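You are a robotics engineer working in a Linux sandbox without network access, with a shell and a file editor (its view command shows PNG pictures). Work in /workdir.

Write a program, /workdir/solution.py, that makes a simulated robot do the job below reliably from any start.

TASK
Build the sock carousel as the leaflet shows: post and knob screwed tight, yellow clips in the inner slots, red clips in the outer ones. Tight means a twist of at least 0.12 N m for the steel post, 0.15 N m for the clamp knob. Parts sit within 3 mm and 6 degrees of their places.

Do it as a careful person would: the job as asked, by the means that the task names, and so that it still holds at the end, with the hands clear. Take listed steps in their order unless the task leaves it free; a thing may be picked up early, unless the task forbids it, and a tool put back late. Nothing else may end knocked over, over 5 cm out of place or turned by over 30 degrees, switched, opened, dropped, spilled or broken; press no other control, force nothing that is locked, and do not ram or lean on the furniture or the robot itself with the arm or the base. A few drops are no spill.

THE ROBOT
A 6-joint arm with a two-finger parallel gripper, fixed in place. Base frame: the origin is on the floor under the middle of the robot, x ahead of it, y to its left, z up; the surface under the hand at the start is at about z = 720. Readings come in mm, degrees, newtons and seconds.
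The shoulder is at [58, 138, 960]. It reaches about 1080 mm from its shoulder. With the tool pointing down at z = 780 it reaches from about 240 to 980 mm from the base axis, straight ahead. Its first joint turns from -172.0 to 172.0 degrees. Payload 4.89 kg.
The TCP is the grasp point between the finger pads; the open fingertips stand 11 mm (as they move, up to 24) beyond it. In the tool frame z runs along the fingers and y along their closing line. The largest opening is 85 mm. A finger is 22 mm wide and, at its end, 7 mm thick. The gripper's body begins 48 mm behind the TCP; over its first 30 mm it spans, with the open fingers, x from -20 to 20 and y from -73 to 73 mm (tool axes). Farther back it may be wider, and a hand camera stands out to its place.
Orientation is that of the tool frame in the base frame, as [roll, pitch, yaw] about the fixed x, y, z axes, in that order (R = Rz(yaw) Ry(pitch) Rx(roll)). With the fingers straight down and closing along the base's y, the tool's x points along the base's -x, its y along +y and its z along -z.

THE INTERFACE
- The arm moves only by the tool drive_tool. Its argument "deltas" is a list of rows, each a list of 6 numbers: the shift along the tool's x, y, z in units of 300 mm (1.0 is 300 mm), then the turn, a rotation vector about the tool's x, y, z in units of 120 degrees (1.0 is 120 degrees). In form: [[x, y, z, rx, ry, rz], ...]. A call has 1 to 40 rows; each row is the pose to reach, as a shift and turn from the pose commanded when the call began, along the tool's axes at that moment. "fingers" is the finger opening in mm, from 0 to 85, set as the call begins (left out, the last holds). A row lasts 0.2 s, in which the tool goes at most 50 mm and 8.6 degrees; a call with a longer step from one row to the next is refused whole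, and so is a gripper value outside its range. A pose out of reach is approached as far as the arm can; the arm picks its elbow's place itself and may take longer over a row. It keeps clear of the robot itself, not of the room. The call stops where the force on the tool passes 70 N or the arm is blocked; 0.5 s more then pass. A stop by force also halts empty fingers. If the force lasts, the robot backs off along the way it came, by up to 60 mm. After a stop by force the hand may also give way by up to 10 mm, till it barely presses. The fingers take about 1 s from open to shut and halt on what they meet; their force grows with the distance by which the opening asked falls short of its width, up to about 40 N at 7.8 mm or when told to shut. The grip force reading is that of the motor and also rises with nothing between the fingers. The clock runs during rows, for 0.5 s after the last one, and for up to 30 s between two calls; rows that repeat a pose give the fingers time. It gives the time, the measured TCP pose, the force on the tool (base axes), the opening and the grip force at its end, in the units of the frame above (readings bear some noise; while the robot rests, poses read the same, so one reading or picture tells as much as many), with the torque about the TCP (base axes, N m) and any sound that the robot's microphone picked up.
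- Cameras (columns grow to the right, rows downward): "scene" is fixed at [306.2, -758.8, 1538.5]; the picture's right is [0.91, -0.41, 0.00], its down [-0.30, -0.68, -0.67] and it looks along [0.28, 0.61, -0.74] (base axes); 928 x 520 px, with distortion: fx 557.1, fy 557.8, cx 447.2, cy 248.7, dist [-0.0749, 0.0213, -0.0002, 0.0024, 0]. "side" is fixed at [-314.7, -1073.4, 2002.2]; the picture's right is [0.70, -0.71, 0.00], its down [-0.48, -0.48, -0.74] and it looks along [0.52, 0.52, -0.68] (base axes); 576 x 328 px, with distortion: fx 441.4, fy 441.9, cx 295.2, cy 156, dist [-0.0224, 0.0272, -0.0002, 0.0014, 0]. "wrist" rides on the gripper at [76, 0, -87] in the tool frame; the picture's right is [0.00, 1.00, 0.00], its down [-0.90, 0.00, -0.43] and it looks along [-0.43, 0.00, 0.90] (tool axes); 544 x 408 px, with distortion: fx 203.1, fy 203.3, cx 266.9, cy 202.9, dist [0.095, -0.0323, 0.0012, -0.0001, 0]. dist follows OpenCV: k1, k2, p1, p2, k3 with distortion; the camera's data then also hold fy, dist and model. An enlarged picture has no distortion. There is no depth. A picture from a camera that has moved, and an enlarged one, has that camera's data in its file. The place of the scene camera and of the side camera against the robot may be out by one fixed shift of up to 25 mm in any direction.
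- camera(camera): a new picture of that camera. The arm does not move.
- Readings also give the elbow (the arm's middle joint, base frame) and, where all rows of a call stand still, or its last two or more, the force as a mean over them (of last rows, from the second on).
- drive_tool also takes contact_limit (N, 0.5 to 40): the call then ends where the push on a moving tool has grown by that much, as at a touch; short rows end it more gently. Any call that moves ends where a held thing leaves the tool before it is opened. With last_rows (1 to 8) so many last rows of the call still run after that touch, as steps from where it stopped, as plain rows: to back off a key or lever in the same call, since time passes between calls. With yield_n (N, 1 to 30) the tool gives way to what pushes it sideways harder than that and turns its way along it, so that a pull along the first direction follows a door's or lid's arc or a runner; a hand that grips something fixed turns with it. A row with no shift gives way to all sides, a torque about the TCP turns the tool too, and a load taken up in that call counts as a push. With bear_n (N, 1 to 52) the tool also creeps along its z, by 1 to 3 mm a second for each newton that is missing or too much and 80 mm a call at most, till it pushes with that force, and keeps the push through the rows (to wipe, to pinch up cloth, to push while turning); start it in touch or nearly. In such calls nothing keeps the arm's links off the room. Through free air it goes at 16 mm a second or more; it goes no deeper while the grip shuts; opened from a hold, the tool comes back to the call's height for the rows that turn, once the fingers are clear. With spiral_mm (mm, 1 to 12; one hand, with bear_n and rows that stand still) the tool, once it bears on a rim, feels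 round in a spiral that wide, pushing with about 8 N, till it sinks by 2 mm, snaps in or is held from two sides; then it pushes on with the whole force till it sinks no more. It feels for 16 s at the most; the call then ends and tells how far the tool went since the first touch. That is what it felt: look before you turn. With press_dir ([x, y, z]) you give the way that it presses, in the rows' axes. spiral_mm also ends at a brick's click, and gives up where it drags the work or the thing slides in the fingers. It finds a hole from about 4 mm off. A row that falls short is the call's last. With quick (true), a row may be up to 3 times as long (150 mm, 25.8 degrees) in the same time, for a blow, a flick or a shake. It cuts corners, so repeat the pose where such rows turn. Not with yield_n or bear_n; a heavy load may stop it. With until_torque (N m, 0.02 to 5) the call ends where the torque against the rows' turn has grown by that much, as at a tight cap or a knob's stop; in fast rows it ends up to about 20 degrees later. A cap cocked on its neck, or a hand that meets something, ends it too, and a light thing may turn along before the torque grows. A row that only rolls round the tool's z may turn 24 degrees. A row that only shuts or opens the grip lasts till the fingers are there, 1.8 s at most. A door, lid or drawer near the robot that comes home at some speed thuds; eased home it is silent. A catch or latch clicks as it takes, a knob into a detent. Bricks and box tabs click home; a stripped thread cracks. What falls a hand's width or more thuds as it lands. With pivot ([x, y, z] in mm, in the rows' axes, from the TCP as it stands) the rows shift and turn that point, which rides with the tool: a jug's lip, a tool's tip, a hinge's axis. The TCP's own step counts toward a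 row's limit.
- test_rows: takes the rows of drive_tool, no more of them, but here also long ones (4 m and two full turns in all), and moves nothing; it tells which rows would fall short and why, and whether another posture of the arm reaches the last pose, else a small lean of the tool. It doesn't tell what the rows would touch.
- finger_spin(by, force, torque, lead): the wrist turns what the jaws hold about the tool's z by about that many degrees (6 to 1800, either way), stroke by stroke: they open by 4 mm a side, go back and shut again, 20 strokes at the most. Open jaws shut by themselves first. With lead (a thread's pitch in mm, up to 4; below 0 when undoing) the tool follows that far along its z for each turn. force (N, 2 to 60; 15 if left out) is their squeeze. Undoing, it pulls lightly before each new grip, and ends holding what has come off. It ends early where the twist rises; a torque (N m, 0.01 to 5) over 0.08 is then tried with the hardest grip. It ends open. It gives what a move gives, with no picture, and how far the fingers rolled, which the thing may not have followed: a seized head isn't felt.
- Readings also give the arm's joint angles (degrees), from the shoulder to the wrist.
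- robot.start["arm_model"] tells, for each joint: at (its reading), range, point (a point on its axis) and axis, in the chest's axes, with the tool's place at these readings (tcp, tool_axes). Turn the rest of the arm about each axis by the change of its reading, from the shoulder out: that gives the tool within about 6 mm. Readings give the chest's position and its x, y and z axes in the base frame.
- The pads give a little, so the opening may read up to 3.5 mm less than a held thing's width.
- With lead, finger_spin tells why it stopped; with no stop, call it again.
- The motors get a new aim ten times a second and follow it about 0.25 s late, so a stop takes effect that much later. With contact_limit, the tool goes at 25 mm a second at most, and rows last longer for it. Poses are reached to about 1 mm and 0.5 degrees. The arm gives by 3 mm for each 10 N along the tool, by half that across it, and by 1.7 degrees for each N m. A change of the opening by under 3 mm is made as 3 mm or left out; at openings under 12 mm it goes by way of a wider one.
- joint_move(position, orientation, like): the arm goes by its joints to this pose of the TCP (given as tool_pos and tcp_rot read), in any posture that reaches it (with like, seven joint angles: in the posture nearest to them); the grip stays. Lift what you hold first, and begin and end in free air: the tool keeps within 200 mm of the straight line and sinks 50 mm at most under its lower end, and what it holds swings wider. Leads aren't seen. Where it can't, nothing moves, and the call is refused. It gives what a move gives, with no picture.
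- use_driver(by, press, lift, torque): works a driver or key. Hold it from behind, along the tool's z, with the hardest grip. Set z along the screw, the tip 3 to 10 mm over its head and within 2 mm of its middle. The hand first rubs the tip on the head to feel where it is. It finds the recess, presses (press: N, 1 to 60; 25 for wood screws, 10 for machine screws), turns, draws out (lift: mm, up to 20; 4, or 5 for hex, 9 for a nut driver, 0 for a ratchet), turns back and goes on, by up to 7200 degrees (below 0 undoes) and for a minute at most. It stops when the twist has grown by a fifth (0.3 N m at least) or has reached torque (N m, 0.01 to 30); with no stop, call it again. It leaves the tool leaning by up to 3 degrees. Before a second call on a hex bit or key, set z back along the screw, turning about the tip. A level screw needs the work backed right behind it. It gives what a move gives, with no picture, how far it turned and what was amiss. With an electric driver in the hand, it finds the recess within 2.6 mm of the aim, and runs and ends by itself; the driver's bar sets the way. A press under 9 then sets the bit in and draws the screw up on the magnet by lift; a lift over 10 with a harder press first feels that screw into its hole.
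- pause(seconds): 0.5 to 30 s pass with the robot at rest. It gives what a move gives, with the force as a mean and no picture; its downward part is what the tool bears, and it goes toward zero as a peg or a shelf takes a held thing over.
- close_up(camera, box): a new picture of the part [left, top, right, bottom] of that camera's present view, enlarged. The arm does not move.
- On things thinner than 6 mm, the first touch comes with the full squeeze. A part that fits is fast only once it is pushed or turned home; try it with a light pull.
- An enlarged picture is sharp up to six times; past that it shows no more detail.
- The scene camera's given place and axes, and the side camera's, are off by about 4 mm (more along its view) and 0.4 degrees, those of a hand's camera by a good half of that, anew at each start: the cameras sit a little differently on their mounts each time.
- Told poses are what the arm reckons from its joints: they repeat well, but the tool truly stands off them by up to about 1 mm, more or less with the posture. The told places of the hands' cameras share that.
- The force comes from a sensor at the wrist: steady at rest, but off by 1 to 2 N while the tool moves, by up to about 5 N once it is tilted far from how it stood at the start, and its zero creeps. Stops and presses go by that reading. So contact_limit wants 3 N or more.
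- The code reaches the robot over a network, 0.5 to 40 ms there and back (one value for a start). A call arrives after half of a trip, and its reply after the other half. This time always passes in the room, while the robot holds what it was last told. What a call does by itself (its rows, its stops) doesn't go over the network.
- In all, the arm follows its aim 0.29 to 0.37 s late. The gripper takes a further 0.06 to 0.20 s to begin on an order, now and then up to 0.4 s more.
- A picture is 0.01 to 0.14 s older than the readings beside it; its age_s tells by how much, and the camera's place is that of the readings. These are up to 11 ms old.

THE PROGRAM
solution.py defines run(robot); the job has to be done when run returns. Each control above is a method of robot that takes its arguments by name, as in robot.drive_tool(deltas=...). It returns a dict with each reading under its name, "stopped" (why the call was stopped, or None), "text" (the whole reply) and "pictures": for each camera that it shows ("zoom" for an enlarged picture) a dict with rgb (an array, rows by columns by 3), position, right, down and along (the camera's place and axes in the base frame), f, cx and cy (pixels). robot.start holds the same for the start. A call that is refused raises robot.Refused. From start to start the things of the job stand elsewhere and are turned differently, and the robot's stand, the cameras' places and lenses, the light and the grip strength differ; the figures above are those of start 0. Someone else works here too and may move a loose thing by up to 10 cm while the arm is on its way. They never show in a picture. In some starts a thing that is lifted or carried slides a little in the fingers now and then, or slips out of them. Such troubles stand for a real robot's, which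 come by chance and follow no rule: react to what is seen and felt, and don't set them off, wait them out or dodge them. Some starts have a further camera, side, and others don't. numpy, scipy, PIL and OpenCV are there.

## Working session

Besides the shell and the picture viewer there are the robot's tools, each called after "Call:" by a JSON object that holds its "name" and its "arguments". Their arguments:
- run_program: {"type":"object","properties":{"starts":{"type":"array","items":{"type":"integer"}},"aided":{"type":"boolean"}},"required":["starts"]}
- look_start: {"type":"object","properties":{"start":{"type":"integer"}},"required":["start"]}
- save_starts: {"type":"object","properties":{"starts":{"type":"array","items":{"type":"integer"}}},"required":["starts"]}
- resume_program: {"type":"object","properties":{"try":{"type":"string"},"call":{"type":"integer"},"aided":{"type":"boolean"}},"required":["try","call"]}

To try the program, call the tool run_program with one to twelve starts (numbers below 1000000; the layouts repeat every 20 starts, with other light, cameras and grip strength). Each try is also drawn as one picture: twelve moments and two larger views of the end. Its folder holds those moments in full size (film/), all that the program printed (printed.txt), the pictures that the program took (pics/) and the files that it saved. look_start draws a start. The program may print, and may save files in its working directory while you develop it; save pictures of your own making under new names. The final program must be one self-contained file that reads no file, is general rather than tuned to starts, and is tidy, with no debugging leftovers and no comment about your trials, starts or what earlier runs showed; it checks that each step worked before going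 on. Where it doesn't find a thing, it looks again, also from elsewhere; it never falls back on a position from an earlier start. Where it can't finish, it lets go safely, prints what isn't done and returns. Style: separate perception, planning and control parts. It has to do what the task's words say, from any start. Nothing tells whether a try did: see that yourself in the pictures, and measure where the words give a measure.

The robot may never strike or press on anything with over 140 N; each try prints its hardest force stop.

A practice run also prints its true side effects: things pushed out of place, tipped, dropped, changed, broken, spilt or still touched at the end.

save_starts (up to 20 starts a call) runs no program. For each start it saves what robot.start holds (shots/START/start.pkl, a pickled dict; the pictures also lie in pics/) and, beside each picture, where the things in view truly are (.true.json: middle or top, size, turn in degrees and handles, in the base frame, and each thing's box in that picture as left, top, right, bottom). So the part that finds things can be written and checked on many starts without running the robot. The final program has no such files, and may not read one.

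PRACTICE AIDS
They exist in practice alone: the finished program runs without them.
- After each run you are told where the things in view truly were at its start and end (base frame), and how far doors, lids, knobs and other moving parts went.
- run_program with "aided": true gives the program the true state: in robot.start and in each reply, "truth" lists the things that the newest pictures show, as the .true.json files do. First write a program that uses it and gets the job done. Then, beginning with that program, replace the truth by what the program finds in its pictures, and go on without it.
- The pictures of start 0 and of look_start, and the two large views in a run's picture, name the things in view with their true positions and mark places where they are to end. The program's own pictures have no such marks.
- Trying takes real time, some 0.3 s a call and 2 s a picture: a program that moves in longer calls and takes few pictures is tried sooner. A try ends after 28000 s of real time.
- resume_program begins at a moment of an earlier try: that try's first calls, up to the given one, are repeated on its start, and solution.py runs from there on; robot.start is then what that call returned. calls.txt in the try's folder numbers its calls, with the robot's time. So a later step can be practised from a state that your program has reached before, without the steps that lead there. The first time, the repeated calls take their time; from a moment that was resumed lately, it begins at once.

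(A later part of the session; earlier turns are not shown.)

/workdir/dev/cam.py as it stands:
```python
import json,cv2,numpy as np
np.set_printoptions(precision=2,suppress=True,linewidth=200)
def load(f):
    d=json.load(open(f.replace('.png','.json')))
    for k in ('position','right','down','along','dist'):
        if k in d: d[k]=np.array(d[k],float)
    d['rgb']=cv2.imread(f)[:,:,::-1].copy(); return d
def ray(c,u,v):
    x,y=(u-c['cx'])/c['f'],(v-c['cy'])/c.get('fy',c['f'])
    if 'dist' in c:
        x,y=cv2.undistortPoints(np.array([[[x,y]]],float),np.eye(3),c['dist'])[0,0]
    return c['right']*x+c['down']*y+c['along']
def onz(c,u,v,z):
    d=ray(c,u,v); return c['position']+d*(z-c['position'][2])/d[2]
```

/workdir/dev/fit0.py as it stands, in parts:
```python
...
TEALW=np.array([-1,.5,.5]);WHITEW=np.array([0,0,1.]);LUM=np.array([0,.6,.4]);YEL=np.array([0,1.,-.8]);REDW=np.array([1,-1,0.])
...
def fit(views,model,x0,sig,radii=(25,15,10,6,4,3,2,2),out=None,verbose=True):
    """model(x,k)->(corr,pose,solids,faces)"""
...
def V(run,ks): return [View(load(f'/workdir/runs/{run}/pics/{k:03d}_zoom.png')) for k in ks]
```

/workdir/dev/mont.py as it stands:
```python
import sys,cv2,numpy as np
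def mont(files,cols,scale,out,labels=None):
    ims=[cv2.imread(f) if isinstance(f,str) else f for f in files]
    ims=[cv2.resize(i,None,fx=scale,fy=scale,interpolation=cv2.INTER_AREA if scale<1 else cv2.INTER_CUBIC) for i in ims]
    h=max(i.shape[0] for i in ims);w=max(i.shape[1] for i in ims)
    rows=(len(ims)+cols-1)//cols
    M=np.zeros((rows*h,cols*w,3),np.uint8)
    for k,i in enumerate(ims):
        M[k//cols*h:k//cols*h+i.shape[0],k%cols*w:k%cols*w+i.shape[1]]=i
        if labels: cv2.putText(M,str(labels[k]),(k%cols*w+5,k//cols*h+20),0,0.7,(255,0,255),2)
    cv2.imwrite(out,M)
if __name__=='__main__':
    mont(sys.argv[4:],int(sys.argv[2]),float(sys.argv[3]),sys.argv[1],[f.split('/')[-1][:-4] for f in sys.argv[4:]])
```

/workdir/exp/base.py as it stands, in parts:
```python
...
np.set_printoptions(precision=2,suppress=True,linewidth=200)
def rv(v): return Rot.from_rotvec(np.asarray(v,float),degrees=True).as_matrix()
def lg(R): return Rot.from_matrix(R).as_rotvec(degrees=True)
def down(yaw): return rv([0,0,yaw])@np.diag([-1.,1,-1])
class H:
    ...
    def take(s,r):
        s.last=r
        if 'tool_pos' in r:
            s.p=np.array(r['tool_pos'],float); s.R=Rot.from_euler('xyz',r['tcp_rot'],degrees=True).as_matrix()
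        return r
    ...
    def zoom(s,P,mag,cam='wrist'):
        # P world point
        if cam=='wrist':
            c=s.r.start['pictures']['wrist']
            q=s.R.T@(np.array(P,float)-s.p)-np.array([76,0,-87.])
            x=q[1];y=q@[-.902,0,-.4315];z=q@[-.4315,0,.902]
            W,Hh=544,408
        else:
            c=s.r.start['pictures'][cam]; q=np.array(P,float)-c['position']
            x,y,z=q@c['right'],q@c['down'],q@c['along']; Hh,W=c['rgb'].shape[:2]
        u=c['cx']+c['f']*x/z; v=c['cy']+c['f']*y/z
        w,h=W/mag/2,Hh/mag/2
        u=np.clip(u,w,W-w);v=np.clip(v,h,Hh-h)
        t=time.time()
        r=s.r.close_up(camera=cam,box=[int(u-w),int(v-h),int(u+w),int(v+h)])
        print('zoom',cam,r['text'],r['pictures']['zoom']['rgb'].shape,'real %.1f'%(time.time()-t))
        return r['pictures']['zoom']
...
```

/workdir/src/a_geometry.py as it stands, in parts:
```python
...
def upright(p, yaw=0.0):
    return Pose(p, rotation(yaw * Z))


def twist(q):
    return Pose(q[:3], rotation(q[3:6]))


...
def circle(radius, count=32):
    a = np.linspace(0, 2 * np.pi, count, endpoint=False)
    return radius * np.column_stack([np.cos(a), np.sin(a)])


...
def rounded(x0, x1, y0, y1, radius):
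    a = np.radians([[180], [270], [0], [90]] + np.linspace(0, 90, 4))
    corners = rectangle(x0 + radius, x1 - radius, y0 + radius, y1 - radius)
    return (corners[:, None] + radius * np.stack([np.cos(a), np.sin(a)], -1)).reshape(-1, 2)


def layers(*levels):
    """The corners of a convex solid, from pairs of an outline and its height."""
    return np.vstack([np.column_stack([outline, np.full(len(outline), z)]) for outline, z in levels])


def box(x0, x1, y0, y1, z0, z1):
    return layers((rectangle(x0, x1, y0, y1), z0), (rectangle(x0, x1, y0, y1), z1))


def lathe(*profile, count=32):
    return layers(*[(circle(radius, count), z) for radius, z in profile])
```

View /workdir/dev/m2.png

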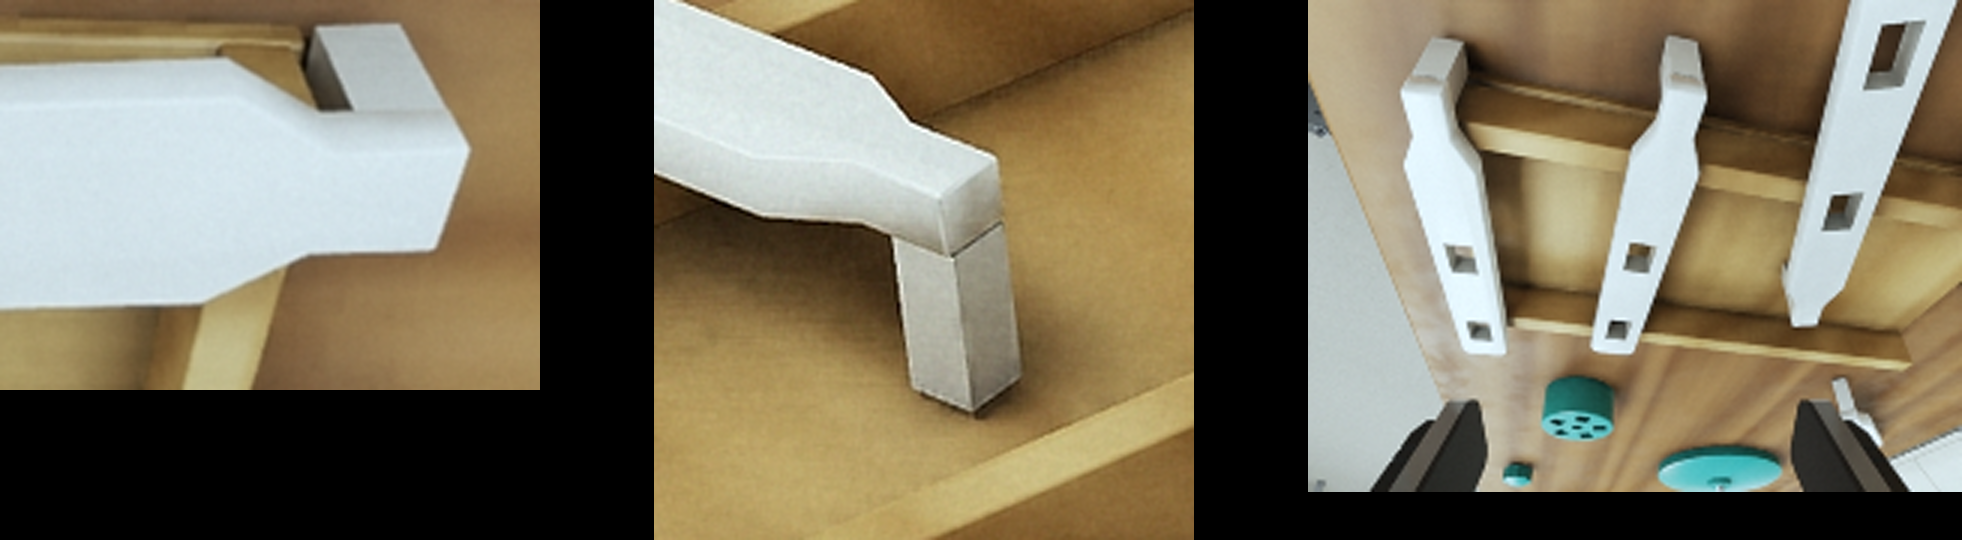

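```bash
cd /workdir; python3 -c "
import numpy as np; np.save('dev/corr17.npy',[-0.92,-0.97,-3.21,.16,-.07,-.13])"
cat > dev/g_rest.py <<'E'
exec(open('/workdir/dev/fit0.py').read())
C=twist(np.load('/workdir/dev/corr17.npy'))
def go(name,vs,model,p0,names,g0,ps,r0=(15,10,6),out=None,gs=3):
    n=len(p0);g0=np.array(g0,float)
    x=fit(vs,model,np.r_[p0,g0],np.r_[ps,0*g0],radii=r0,verbose=False)
    x=fit(vs,model,x,np.r_[ps,0*g0+gs],radii=(10,8,6,4,3),verbose=False)
    x=fit(vs,model,x,np.r_[ps,0*g0+gs],radii=(3,2,2),out=out)
    print(name,x[:n],dict(zip(names.split(','),x[n:].round(2).tolist())))
STEEL=np.array([1.,0,0])
def foot(x,k):
    R,h,c,rb,hb,hs,rs,cs=x[3:]
    return C,upright(x[:3]),[(lathe((R,0),(R,h),(R-c,h+c/2),count=48),TEALW)],[]
def stud(x,k):
    hb,hs,rs,cs=x[3:]
    return C,upright(x[:3]),[(lathe((rs,hb),(rs,hs-cs),(rs-cs,hs),count=24),STEEL)],[]
fv=V('004_start17',[80,82])+V('003_start17',[25,27])
go('foot',fv,foot,[725.2,-103.7,718.5],'R,h,c,rb,hb,hs,rs,cs',[72,12,2,15,22,36,4,1],[3,3,.3],out=('/workdir/dev/a1.png',2,2))
go('stud',fv,stud,[725.2,-103.7,718.5],'hb,hs,rs,cs',[22,36,4,1],[3,3,.01],r0=(5,3),out=('/workdir/dev/a2.png',4,4))
def cover(x,k):
    R,h,c,rh=x[3:]
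    return C,upright(x[:3]),[(lathe((R-c,0),(R,c),(R,h-c),(R-c,h),count=48),WHITEW)],[(layers((circle(rh,16),h)),Z,LUM,-1)]
go('cover',V('004_start17',[84,87,89]),cover,[756.2,-223.7,718.5],'R,h,c,rh',[28,10,1,4.6],[3,3,1],out=('/workdir/dev/a3.png',2,2))
def knob(x,k):
    R,h,c=x[3:]
    return C,upright(x[:3]),[(lathe((R,0),(R,h-c),(R-c,h),count=48),TEALW)],[]
go('knob',V('004_start17',[70,73,75,77]),knob,[495,-136,718.5],'R,h,c',[16,20,1],[5,5,.5],r0=(40,25,15,10,6),out=('/workdir/dev/a4.png',4,4))
def clip(x,k):
    a,b,h,r=x[4:]
    return C,upright(x[:3],x[3]),[(layers((rounded(-a+r,a-r,-b+r,b-r,.2),0),(rounded(-a+.3*r,a-.3*r,-b+.3*r,b-.3*r,.7*r),-.3*r),(rounded(-a,a,-b,b,r),-r),(rounded(-a,a,-b,b,r),-h+r),(rounded(-a+.3*r,a-.3*r,-b+.3*r,b-.3*r,.7*r),-h+.3*r),(rounded(-a+r,a-r,-b+r,b-r,.2),-h)),YEL),(box(-8,8,-5,5,-50,-5),None)],[]
go('clip',V('004_start17',[91,94,96,98]),clip,[561.2,-323.7,800.5,-91],'a,b,h,r',[13,9,12,2],[3,3,1,3],out=('/workdir/dev/a5.png',4,4))
def post(x,k):
    R,rs,L,cs=x[3:]
    return C,upright(x[:3]),[(lathe((rs,0),(rs,L-cs),(rs-cs,L),count=24),WHITEW),(lathe((R,0),(R,-.1),count=32),WHITEW)],[]
go('post',V('004_start17',[102,104,107,109,112]),post,[797,-510,850],'R,rs,L,cs',[11,4,62,1],[8,8,8],r0=(30,20,15,10,6),out=('/workdir/dev/a6.png',5,5))
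ims=[cv2.imread(f'/workdir/dev/a{i}.png') for i in (2,4,5,6)]
W=max(i.shape[1] for i in ims)
cv2.imwrite('/workdir/dev/m1.png',np.vstack([np.pad(i,((0,0),(0,W-i.shape[1]),(0,0))) for i in ims]))
E
python3 dev/g_rest.py
```

```text
med resid px [0.39, 0.25, 0.16, 0.24]
foot [ 724.87 -104.23  719.69] {'R': 72.06, 'h': 10.48, 'c': 2.0, 'rb': 15.0, 'hb': 22.0, 'hs': 36.0, 'rs': 4.0, 'cs': 1.0}
med resid px [0.2, 0.19, 0.26, 0.38]
stud [ 724.84 -104.09  718.5 ] {'hb': 24.33, 'hs': 35.32, 'rs': 4.05, 'cs': 1.68}
med resid px [0.16, 0.12, 0.17]
cover [ 755.38 -224.58  717.68] {'R': 27.97, 'h': 10.84, 'c': 1.24, 'rh': 4.57}
med resid px [1.5, 1.78, 1.5, 1.5]
knob [ 489.87 -145.21  720.95] {'R': 15.66, 'h': 19.28, 'c': 2.44}
med resid px [0.16, 0.23, 0.24, 0.12]
clip [ 560.46 -324.51  800.58  -91.15] {'a': 12.88, 'b': 8.81, 'h': 11.42, 'r': 1.66}
med resid px [0.35, 0.07, 0.12, 0.73, 0.38]
post [ 785.96 -511.65  843.68] {'R': 11.13, 'rs': 4.0, 'L': 67.45, 'cs': 5.4}
```

View /workdir/dev/m1.png

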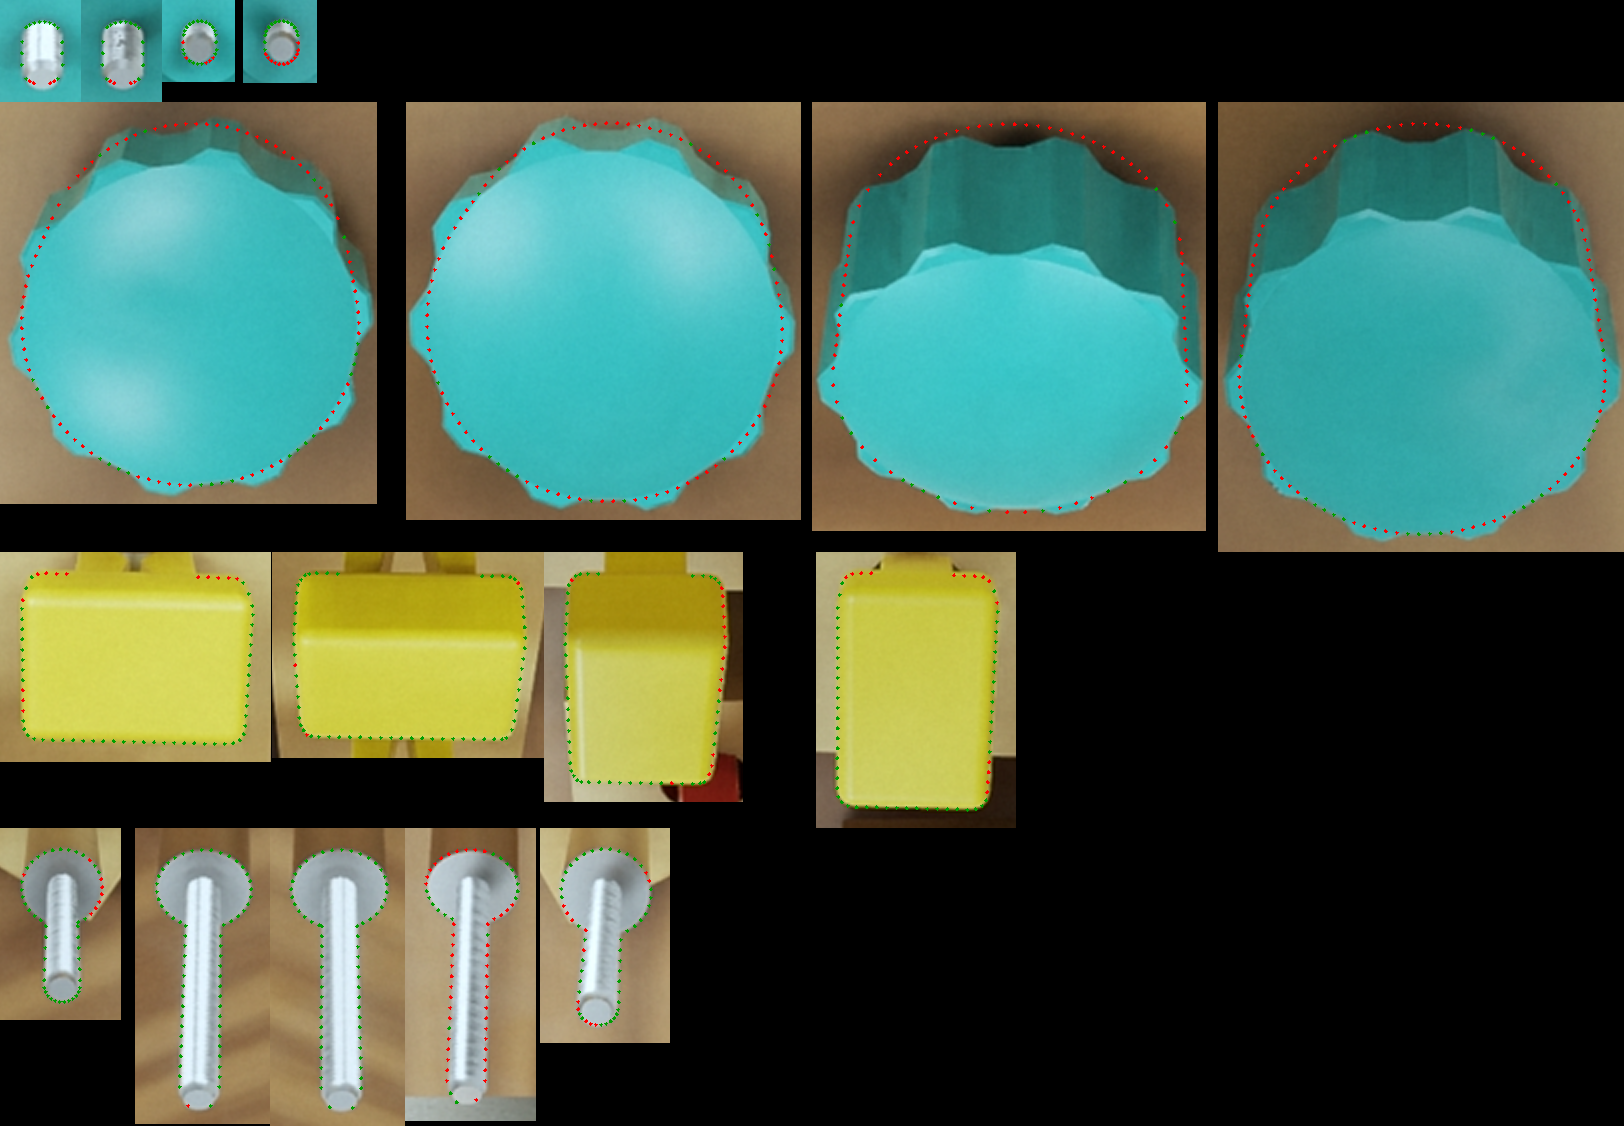

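```bash
cd /workdir; sed -i "s/print('zoom',cam.*$/pass/" exp/base.py; cat exp/base.py > solution.py; cat >> solution.py <<'E'
def short(r): return ' | '.join(l for l in r['text'].split('\n') if not l.startswith(('chest','elbow','joint')))
def run(robot):
    h=H(robot)
    h.go([700,-400,1040],down(-30),fingers=30)
    h.go([786,-511.6,950],down(-30))
    h.go([786,-511.6,872],down(-30),step=20)
    h.go(h.p,fingers=0,hold=4)
    h.zoom(h.p-[0,0,50],2.5)
    h.go(h.p+[0,0,90],step=15,hold=2)
    h.zoom(h.p-[0,0,70],3)
    h.go([724.9,-104.1,960],down(-10),hold=2)
    h.zoom(h.p-[0,0,70],3)
    h.go([724.9,-104.1,910],down(-10),step=15,hold=2)
    h.zoom(h.p-[0,0,90],3)
    h.zoom(h.p-[0,0,100],4,'scene')
    r=h.go([724.9,-104.1,885],down(-10),step=3,contact_limit=4); print(short(r))
    r=h.take(robot.drive_tool(deltas=[[0]*6]*3,bear_n=8,spiral_mm=4)); print(short(r))
    h.zoom(h.p-[0,0,150],6,'scene')
    for i in range(4):
        t=time.time()
        r=h.take(robot.finger_spin(by=1800,force=25,torque=0.17,lead=1.25)); print(short(r),time.time()-t)
        h.zoom(h.p-[0,0,150],6,'scene')
        if i>0 and 'tight' in r['text']: break
E
```

```text
(no output)
```

Call:
{"name": "run_program", "arguments": {"starts": [17], "aided": true}}

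```text
start 17: the program ran to its end; ended at 262 s after 23 calls; force stops 0; side effects: none; picture: runs/005_start17/film.png
truly, at the start (base frame, mm): carousel foot middle [726.0, -104.0, 738.0], turned -177.0 degrees; pocketed hub middle [550.0, 63.0, 736.0], turned 63.0 degrees; white carousel arm middle [799.0, 68.0, 726.0], turned -49.0 degrees; white carousel arm middle [564.0, 271.0, 742.0], turned -92.0 degrees; white carousel arm middle [489.0, 257.0, 742.0], turned -88.0 degrees; white carousel arm middle [634.0, 314.0, 742.0], turned 106.0 degrees; white carousel arm middle [829.0, 286.0, 726.0], turned -149.0 degrees; round hub cover middle [757.0, -224.0, 725.0], turned 176.0 degrees; yellow sock clip middle [512.0, -323.0, 764.0], turned -91.0 degrees; yellow sock clip middle [562.0, -324.0, 764.0], turned -91.0 degrees; yellow sock clip middle [612.0, -325.0, 764.0], turned -91.0 degrees; yellow sock clip middle [662.0, -326.0, 764.0], turned -91.0 degrees; yellow sock clip middle [712.0, -328.0, 764.0], turned -91.0 degrees; red sock clip middle [573.0, -394.0, 764.0], turned -90.0 degrees; red sock clip middle [623.0, -393.0, 764.0], turned -90.0 degrees; red sock clip middle [673.0, -393.0, 764.0], turned -90.0 degrees
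truly, at the end (base frame, mm): carousel foot middle [726.0, -104.0, 738.0], turned -177.0 degrees; pocketed hub middle [550.0, 63.0, 736.0], turned 63.0 degrees; white carousel arm middle [799.0, 68.0, 726.0], turned -49.0 degrees; white carousel arm middle [564.0, 271.0, 742.0], turned -92.0 degrees; white carousel arm middle [489.0, 257.0, 742.0], turned -88.0 degrees; white carousel arm middle [634.0, 314.0, 742.0], turned 106.0 degrees; white carousel arm middle [829.0, 286.0, 726.0], turned -149.0 degrees; round hub cover middle [757.0, -224.0, 725.0], turned 176.0 degrees; yellow sock clip middle [512.0, -323.0, 764.0], turned -91.0 degrees; yellow sock clip middle [562.0, -324.0, 764.0], turned -91.0 degrees; yellow sock clip middle [612.0, -325.0, 764.0], turned -91.0 degrees; yellow sock clip middle [662.0, -326.0, 764.0], turned -91.0 degrees; yellow sock clip middle [712.0, -328.0, 764.0], turned -91.0 degrees; red sock clip middle [573.0, -394.0, 764.0], turned -90.0 degrees; red sock clip middle [623.0, -393.0, 764.0], turned -90.0 degrees; red sock clip middle [673.0, -393.0, 764.0], turned -90.0 degrees
eal 3.0
go [ 724.9 -104.1  960. ] err [0.9 0.4 0.8] [-0.13 -0.18 -0.  ] F [-0.1, -0.1, -1.6] T [0.01, -0.01, 0.01] gap 7.7 41.8 t 13.9 None [] real 4.2
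go [ 724.9 -104.1  910. ] err [-0.2 -0.3  0. ] [ 0.25  0.26 -0.  ] F [0.2, -0.3, -1.2] T [0.03, 0.04, 0.03] gap 7.7 42.3 t 15.7 None [] real 2.3
go [ 724.9 -104.1  885. ] err [-0.1  0.2 10.2] [-0.12 -0.08 -0.  ] F [0.8, 0.2, -2.4] T [-0.07, 0.03, 0.02] gap 7.7 41.5 t 17.7 stopped in row 7: the force on the tool changed by as much as was asked; the commanded pose now lies on the row's line, as far along as the tool got [] real 2.7
time_s: 17.7 | tool_pos: [724.8, -103.9, 895.2] | tcp_rot: [-179.9, 0.1, 170.0] | ft_force: [0.8, 0.2, -2.4] | torque: [-0.07, 0.03, 0.02] | finger_gap: 7.7 | finger_force: 41.5 | stopped in row 7: the force on the tool changed by as much as was asked; the commanded pose now lies on the row's line, as far along as the tool got
time_s: 24.9 | tool_pos: [725.0, -103.8, 895.2] | tcp_rot: [-179.7, -0.3, 170.0] | ft_force: [-2.1, -1.1, -0.8] | mean force: [0.12, -0.51, 6.74] | torque: [0.02, 0.03, 0.02] | finger_gap: 7.7 | finger_force: 41.5 | the tool went since the first touch: [0.1, 0.1, 0.0] | stopped in row 3: it sank and bears again, or is held from two sides; the commanded pose is now the measured one
time_s: 89.9 | tool_pos: [725.3, -104.3, 891.3] | tcp_rot: [180.0, 0.1, 9.7] | ft_force: [0.0, -0.1, 0.0] | mean force: [0.11, 0.18, 0.04] | torque: [0.0, 0.01, 0.01] | finger_gap: 13.6 | finger_force: 0.0 | fingers rolled: 1060.0 | strokes: 7 74.18255639076233
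time_s: 140.9 | tool_pos: [725.7, -104.6, 890.1] | tcp_rot: [180.0, 0.0, 59.9] | ft_force: [-0.1, -0.1, 0.1] | mean force: [0.04, -0.13, 0.2] | torque: [0.01, -0.02, 0.0] | finger_gap: 13.6 | finger_force: 0.0 | fingers rolled: 464.0 | strokes: 5 | stopped: it turns too hard, or the strokes slip, at about 0.15 N m 57.08539271354675
time_s: 200.5 | tool_pos: [725.0, -103.4, 889.9] | tcp_rot: [179.9, 0.2, 11.0] | ft_force: [0.3, 0.3, 0.0] | mean force: [0.43, 0.35, 0.02] | torque: [-0.04, 0.05, 0.01] | finger_gap: 13.6 | finger_force: 0.1 | fingers rolled: 770.0 | strokes: 5 51.264288902282715
time_s: 261.5 | tool_pos: [725.6, -104.2, 890.1] | tcp_rot: [-180.0, 0.0, 178.6] | ft_force: [-0.2, 0.8, -0.4] | mean force: [-0.25, 0.73, -0.25] | torque: [-0.11, -0.01, 0.02] | finger_gap: 13.6 | finger_force: 0.1 | fingers rolled: 361.0 | strokes: 7 | stopped: it turns too hard, or the strokes slip, at about 0.15 N m 46.94283962249756
```

```bash
cd /workdir/runs/005_start17; head -6 printed.txt | cut -c1-200; cat calls.txt | tr '\n' ';'; cd pics; python3 -c "
import sys,cv2,glob; sys.path.insert(0,'/workdir/dev')
from mont import mont
F=sorted(glob.glob('*zoom.png'));I=[cv2.imread(f) for f in F]
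I=[i if i.shape[1]<600 else i[50:460,192:736] for i in I]
mont(I[:8],4,0.85,'/workdir/dev/m1.png',F)"
```

```text
go [ 700. -400. 1040.] err [-0.6 -0.1  0.2] [ 0. -0.  0.] F [0.3, 0.4, 0.0] T [-0.07, 0.06, 0.0] gap 30.4 0.1 t 3.3 None [] real 2.4
go [ 786.  -511.6  950. ] err [ 0.3 -0.1  0.5] [-0.14 -0.04 -0.  ] F [0.1, 0.0, 0.3] T [-0.01, 0.04, 0.0] gap 30.4 0.0 t 4.8 None [] real 1.1
go [ 786.  -511.6  872. ] err [-0.1  0.4 -0.3] [ 0.05  0.09 -0.  ] F [-0.2, 0.0, 0.4] T [-0.01, -0.02, 0.01] gap 30.4 0.0 t 6.2 None [] real 1.1
go [ 785.9 -511.2  871.7] err [-0.1  0.   0.1] [-0.05 -0.09  0.  ] F [-0.2, -0.3, 0.4] T [0.0, 0.0, 0.0] gap 7.7 42.0 t 8.5 None [] real 3.1
go [ 785.8 -511.2  961.8] err [-0.2  0.1 -0.1] [ 0.05  0.09 -0.  ] F [0.3, 0.0, -1.6] T [0.0, 0.04, 0.0] gap 7.7 41.7 t 10.8 None [] real 3.0
go [ 724.9 -104.1  960. ] err [0.9 0.4 0.8] [-0.13 -0.18 -0.  ] F [-0.1, -0.1, -1.6] T [0.01, -0.01, 0.01] gap 7.7 41.8 t 13.9 None [] real 4.2
1 3.3 s drive_tool;2 4.8 s drive_tool;3 6.2 s drive_tool;4 8.5 s drive_tool;5 8.5 s close_up;6 10.8 s drive_tool;7 10.8 s close_up;8 13.9 s drive_tool;9 13.9 s close_up;10 15.7 s drive_tool;11 15.7 s close_up;12 15.7 s close_up;13 17.7 s drive_tool;14 24.9 s drive_tool;15 24.9 s close_up;16 89.9 s finger_spin;17 89.9 s close_up;18 140.9 s finger_spin;19 140.9 s close_up;20 200.5 s finger_spin;21 200.5 s close_up;22 261.5 s finger_spin;23 261.5 s close_up;
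```

View /workdir/dev/m1.png

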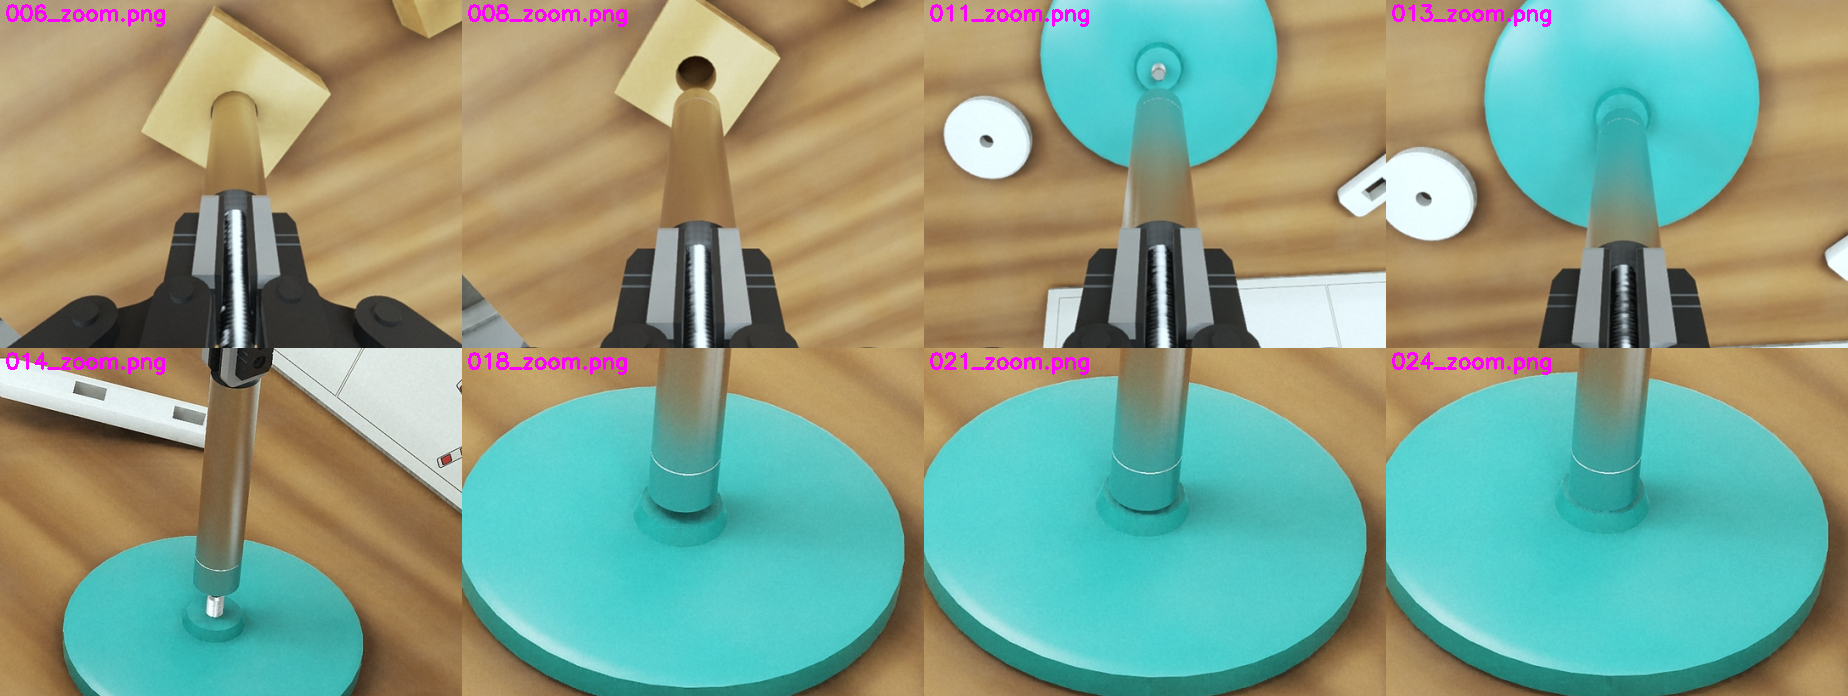

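```bash
cd /workdir; cat >> exp/base.py <<'E'
def short(r): return ' | '.join(l for l in r['text'].split('\n') if not l.startswith(('chest','elbow','joint')))
def roll(h,a,step=24,hold=0,**kw):
    n=int(np.ceil(abs(a)/step)); rows=[[0,0,0,0,0,a*(k+1)/n/120] for k in range(n)]
    return h.take(h.r.drive_tool(deltas=rows+[rows[-1]]*hold,**kw))
E
cat exp/base.py > solution.py; cat >> solution.py <<'E'
def run(robot):
    h=H(robot)
    h.go([724.9,-104.1,890],down(20),fingers=34,hold=3)
    h.go([724.9,-104.1,876],down(20),step=2,contact_limit=4)
    h.go(h.p+[0,0,1.5])
    h.go(h.p,fingers=0,hold=4)
    h.zoom(h.p,6,'scene')
    for i in range(12):
        r=roll(h,3,hold=2); print(i,r['tcp_rot'][2],r['torque'],r['ft_force'],r.get('sound'))
    h.go(h.p,fingers=34,hold=3)
    h.go(h.p,fingers=0,hold=4)
    h.go(h.p+[0,0,20],step=5,hold=3)
    h.go(h.p-[0,0,20],step=5,hold=3)
    for i in range(14):
        r=roll(h,-3,hold=2); print(i,r['tcp_rot'][2],r['torque'],r['ft_force'])
    r=roll(h,-60); print(short(r))
    r=roll(h,200,until_torque=0.08); print(short(r))
    r=roll(h,40,step=2,until_torque=0.2); print(short(r))
E
```

```text
(no output)
```

Call:
{"name": "resume_program", "arguments": {"try": "005_start17", "call": 18, "aided": true}}

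```text
start 17: the program crashed; ended at 151 s after 4 calls; force stops 0; side effects: cd post is still touched; picture: runs/006_start17/film.png
truly, at the start (base frame, mm): carousel foot middle [726.0, -104.0, 738.0], turned -177.0 degrees; pocketed hub middle [550.0, 63.0, 736.0], turned 63.0 degrees; white carousel arm middle [799.0, 68.0, 726.0], turned -49.0 degrees; white carousel arm middle [564.0, 271.0, 742.0], turned -92.0 degrees; white carousel arm middle [489.0, 257.0, 742.0], turned -88.0 degrees; white carousel arm middle [634.0, 314.0, 742.0], turned 106.0 degrees; white carousel arm middle [829.0, 286.0, 726.0], turned -149.0 degrees; round hub cover middle [757.0, -224.0, 725.0], turned 176.0 degrees; yellow sock clip middle [512.0, -323.0, 764.0], turned -91.0 degrees; yellow sock clip middle [562.0, -324.0, 764.0], turned -91.0 degrees; yellow sock clip middle [612.0, -325.0, 764.0], turned -91.0 degrees; yellow sock clip middle [662.0, -326.0, 764.0], turned -91.0 degrees; yellow sock clip middle [712.0, -328.0, 764.0], turned -91.0 degrees; red sock clip middle [573.0, -394.0, 764.0], turned -90.0 degrees; red sock clip middle [623.0, -393.0, 764.0], turned -90.0 degrees; red sock clip middle [673.0, -393.0, 764.0], turned -90.0 degrees
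truly, at the end (base frame, mm): carousel foot middle [726.0, -104.0, 738.0], turned -177.0 degrees; pocketed hub middle [550.0, 63.0, 736.0], turned 63.0 degrees; white carousel arm middle [799.0, 68.0, 726.0], turned -49.0 degrees; white carousel arm middle [564.0, 271.0, 742.0], turned -92.0 degrees; white carousel arm middle [489.0, 257.0, 742.0], turned -88.0 degrees; white carousel arm middle [634.0, 314.0, 742.0], turned 106.0 degrees; white carousel arm middle [829.0, 286.0, 726.0], turned -149.0 degrees; round hub cover middle [757.0, -224.0, 725.0], turned 176.0 degrees; yellow sock clip middle [512.0, -323.0, 764.0], turned -91.0 degrees; yellow sock clip middle [562.0, -324.0, 764.0], turned -91.0 degrees; yellow sock clip middle [612.0, -325.0, 764.0], turned -91.0 degrees; yellow sock clip middle [662.0, -326.0, 764.0], turned -91.0 degrees; yellow sock clip middle [712.0, -328.0, 764.0], turned -91.0 degrees; red sock clip middle [573.0, -394.0, 764.0], turned -90.0 degrees; red sock clip middle [623.0, -393.0, 764.0], turned -90.0 degrees; red sock clip middle [673.0, -393.0, 764.0], turned -90.0 degrees
go [ 724.9 -104.1  890. ] err [0.4 0.  0.4] [ 0.06  0.13 -0.  ] F [0.6, 0.5, -0.3] T [-0.07, 0.09, 0.01] gap 34.3 0.0 t 145.7 None [] real 3.3
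go [ 724.9 -104.1  876. ] err [-0.2  0.4  3.4] [ 0.06  0.13 -0.  ] F [0.2, 0.3, 0.2] T [-0.06, 0.02, 0.02] gap 34.3 0.1 t 147.8 stopped in row 8: the force on the tool changed by as much as was asked; the commanded pose now lies on the row's line, as far along as the tool got [] real 1.7
go [ 724.7 -103.7  880.9] err [-0.1  0.  -0.5] [0. 0. 0.] F [0.1, 0.5, -0.4] T [-0.07, 0.01, 0.02] gap 34.3 0.1 t 148.7 None [] real 0.8
go [ 724.6 -103.7  880.4] err [ 0.1 -0.7  0.4] [-0.06 -0.13  0.  ] F [1.5, -2.0, 0.1] T [-0.12, 0.07, 0.02] gap 22.0 41.7 t 150.8 None [] real 2.6
Traceback (most recent call last):
  File "solution.py", line 61, in run
    h.zoom(h.p,6,'scene')
    ~~~~~~^^^^^^^^^^^^^^^
  File "solution.py", line 34, in zoom
    c=s.r.start['pictures'][cam]; q=np.array(P,float)-c['position']
      ~~~~~~~~~~~~~~~~~~~~~^^^^^
KeyError: 'scene'
```

```bash
cd /workdir; sed -i "s#c=s.r.start\['pictures'\]\['wrist'\]#c=START['pictures']['wrist']#; s#c=s.r.start\['pictures'\]\[cam\]#c=START['pictures'][cam]#" exp/base.py solution.py; for f in exp/base.py solution.py; do sed -i "s#^def rv(v)#START=pickle.load(open('/workdir/shots/17/start.pkl','rb'))\ndef rv(v)#" $f; done; grep -n START solution.py
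```

```text
4:START=pickle.load(open('/workdir/shots/17/start.pkl','rb'))
30:            c=START['pictures']['wrist']
35:            c=START['pictures'][cam]; q=np.array(P,float)-c['position']
```

Call:
{"name": "resume_program", "arguments": {"try": "005_start17", "call": 18}}

```text
start 17: the program ran to its end; ended at 201 s after 38 calls; force stops 0; side effects: cd post is still touched; picture: runs/007_start17/film.png
truly, at the start (base frame, mm): carousel foot middle [726.0, -104.0, 738.0], turned -177.0 degrees; pocketed hub middle [550.0, 63.0, 736.0], turned 63.0 degrees; white carousel arm middle [799.0, 68.0, 726.0], turned -49.0 degrees; white carousel arm middle [564.0, 271.0, 742.0], turned -92.0 degrees; white carousel arm middle [489.0, 257.0, 742.0], turned -88.0 degrees; white carousel arm middle [634.0, 314.0, 742.0], turned 106.0 degrees; white carousel arm middle [829.0, 286.0, 726.0], turned -149.0 degrees; round hub cover middle [757.0, -224.0, 725.0], turned 176.0 degrees; yellow sock clip middle [512.0, -323.0, 764.0], turned -91.0 degrees; yellow sock clip middle [562.0, -324.0, 764.0], turned -91.0 degrees; yellow sock clip middle [612.0, -325.0, 764.0], turned -91.0 degrees; yellow sock clip middle [662.0, -326.0, 764.0], turned -91.0 degrees; yellow sock clip middle [712.0, -328.0, 764.0], turned -91.0 degrees; red sock clip middle [573.0, -394.0, 764.0], turned -90.0 degrees; red sock clip middle [623.0, -393.0, 764.0], turned -90.0 degrees; red sock clip middle [673.0, -393.0, 764.0], turned -90.0 degrees
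truly, at the end (base frame, mm): carousel foot middle [725.0, -104.0, 738.0], turned 115.0 degrees; pocketed hub middle [550.0, 63.0, 736.0], turned 63.0 degrees; white carousel arm middle [799.0, 68.0, 726.0], turned -49.0 degrees; white carousel arm middle [564.0, 271.0, 742.0], turned -92.0 degrees; white carousel arm middle [489.0, 257.0, 742.0], turned -88.0 degrees; white carousel arm middle [634.0, 314.0, 742.0], turned 106.0 degrees; white carousel arm middle [829.0, 286.0, 726.0], turned -149.0 degrees; round hub cover middle [757.0, -224.0, 725.0], turned 176.0 degrees; yellow sock clip middle [512.0, -323.0, 764.0], turned -91.0 degrees; yellow sock clip middle [562.0, -324.0, 764.0], turned -91.0 degrees; yellow sock clip middle [612.0, -325.0, 764.0], turned -91.0 degrees; yellow sock clip middle [662.0, -326.0, 764.0], turned -91.0 degrees; yellow sock clip middle [712.0, -328.0, 764.0], turned -91.0 degrees; red sock clip middle [573.0, -394.0, 764.0], turned -90.0 degrees; red sock clip middle [623.0, -393.0, 764.0], turned -90.0 degrees; red sock clip middle [673.0, -393.0, 764.0], turned -90.0 degrees
ap 22.0 41.7 t 150.8 None [] real 2.7
0 -162.8 [-0.04, 0.06, 0.19] [0.4, -0.1, 0.4] None
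1 -165.5 [-0.02, 0.01, 0.22] [0.0, 0.0, 0.0] None
2 -168.6 [-0.02, 0.01, 0.25] [0.0, 0.1, -0.1] None
3 -171.5 [-0.07, 0.02, 0.24] [-0.1, 0.4, -0.1] None
4 -174.2 [-0.02, 0.08, 0.46] [0.4, 0.1, 0.0] None
5 -177.2 [-0.11, 0.06, 0.43] [0.3, 0.6, -0.1] None
6 179.6 [-0.03, 0.03, 0.38] [0.1, 0.1, 0.2] None
7 176.5 [-0.04, 0.02, 0.31] [-0.2, 0.2, -0.2] None
8 173.6 [-0.05, 0.02, 0.31] [0.0, 0.3, 0.1] None
9 170.6 [-0.07, 0.08, 0.41] [0.5, 0.4, 0.2] None
10 167.8 [-0.05, 0.05, 0.51] [0.2, 0.2, -0.3] None
11 164.9 [-0.09, 0.03, 0.52] [0.1, 0.6, -0.1] None
go [ 724.7 -104.1  880.7] err [0. 0. 0.] [-0. -0. -1.] F [0.5, 0.6, 0.2] T [-0.07, 0.07, 0.03] gap 33.7 0.0 t 167.8 None [] real 1.9
go [ 724.7 -104.1  880.7] err [0.  0.  0.1] [0. 0. 0.] F [0.8, 0.9, 0.0] T [-0.13, 0.11, 0.04] gap 22.0 41.9 t 170.0 None [] real 2.7
go [ 724.7 -104.1  900.8] err [ 0.2  0.3 -0.6] [0. 0. 0.] F [0.2, 0.5, -17.3] T [-0.06, 0.04, 0.0] gap 22.0 41.1 t 172.1 None [] real 2.8
go [ 724.9 -103.8  880.2] err [-0.3 -0.5  0.5] [0. 0. 0.] F [0.4, 0.4, -16.4] T [-0.06, 0.11, 0.01] gap 22.0 41.7 t 174.2 None [] real 2.9
0 167.0 [-0.09, 0.09, -0.01] [0.2, 0.0, -15.4]
1 170.1 [-0.09, 0.02, 0.02] [1.4, 0.5, -15.4]
2 172.9 [0.1, 0.1, -0.05] [0.0, 0.7, -15.0]
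3 175.9 [-0.18, -0.05, -0.01] [0.3, 0.0, -15.7]
4 178.8 [-0.11, 0.03, -0.04] [0.2, 0.4, -15.7]
5 -178.3 [-0.01, 0.03, -0.04] [0.3, 0.2, -15.0]
6 -175.2 [-0.09, 0.03, -0.05] [0.5, 0.4, -15.4]
7 -172.0 [-0.08, 0.07, 0.01] [-0.8, 0.3, -15.6]
8 -169.0 [-0.09, 0.13, 0.03] [-0.3, -0.3, -16.3]
9 -166.0 [-0.06, 0.06, 0.0] [0.9, 1.1, -15.5]
10 -163.2 [-0.15, 0.1, 0.0] [0.5, 0.3, -15.7]
11 -160.3 [-0.01, 0.12, -0.03] [1.1, -0.1, -15.4]
12 -157.1 [-0.07, 0.05, -0.01] [1.0, -0.1, -15.7]
13 -153.9 [-0.05, 0.08, 0.02] [0.4, 1.0, -15.2]
time_s: 193.2 | tool_pos: [725.5, -104.4, 881.4] | tcp_rot: [-179.7, 0.0, -93.9] | ft_force: [1.7, -0.7, -14.3] | torque: [-0.08, -0.02, -0.05] | finger_gap: 21.6 | finger_force: 41.8
time_s: 195.9 | tool_pos: [724.8, -104.3, 882.7] | tcp_rot: [-179.9, -0.1, 137.9] | ft_force: [0.3, 0.1, -13.9] | torque: [-0.06, 0.06, -0.12] | finger_gap: 21.6 | finger_force: 41.2 | stopped in row 7: the torque grew by the amount asked; the commanded pose is now the measured one
time_s: 200.6 | tool_pos: [724.7, -104.2, 882.7] | tcp_rot: [-179.9, -0.1, 98.5] | ft_force: [0.3, 0.8, -15.2] | torque: [-0.07, 0.02, 0.08] | finger_gap: 21.6 | finger_force: 41.5
```

```bash
cd /workdir
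cat > exp/survey.py <<'E'
def run(robot):
    h=H(robot)
    def at(b,r,z,tilt):
        a=np.radians(b); return np.array([r*np.cos(a),r*np.sin(a),z]),down(b)@rv([0,tilt,0])
    h.go([h.p[0],h.p[1],1090],show=False)
    for b,r,tilt in [(25,570,0),(-10,570,0),(-45,570,0),(-42,830,-10),(-10,830,-10),(22,830,-10)]:
        p,R=at(b,r,1090,tilt)
        h.go(p,R,hold=1,step=48,astep=8.3,show=False)
        robot.close_up(camera='wrist',box=[112,0,422,232])
    robot.camera(camera='scene')
    json.dump(robot.start['truth'],open('truth.json','w'))
    c=[t for t in robot.start['truth'] if 'hub' in t['name'] and 'cover' not in t['name']]
E
cat exp/base.py exp/survey.py > solution.py
```

```text
(no output)
```

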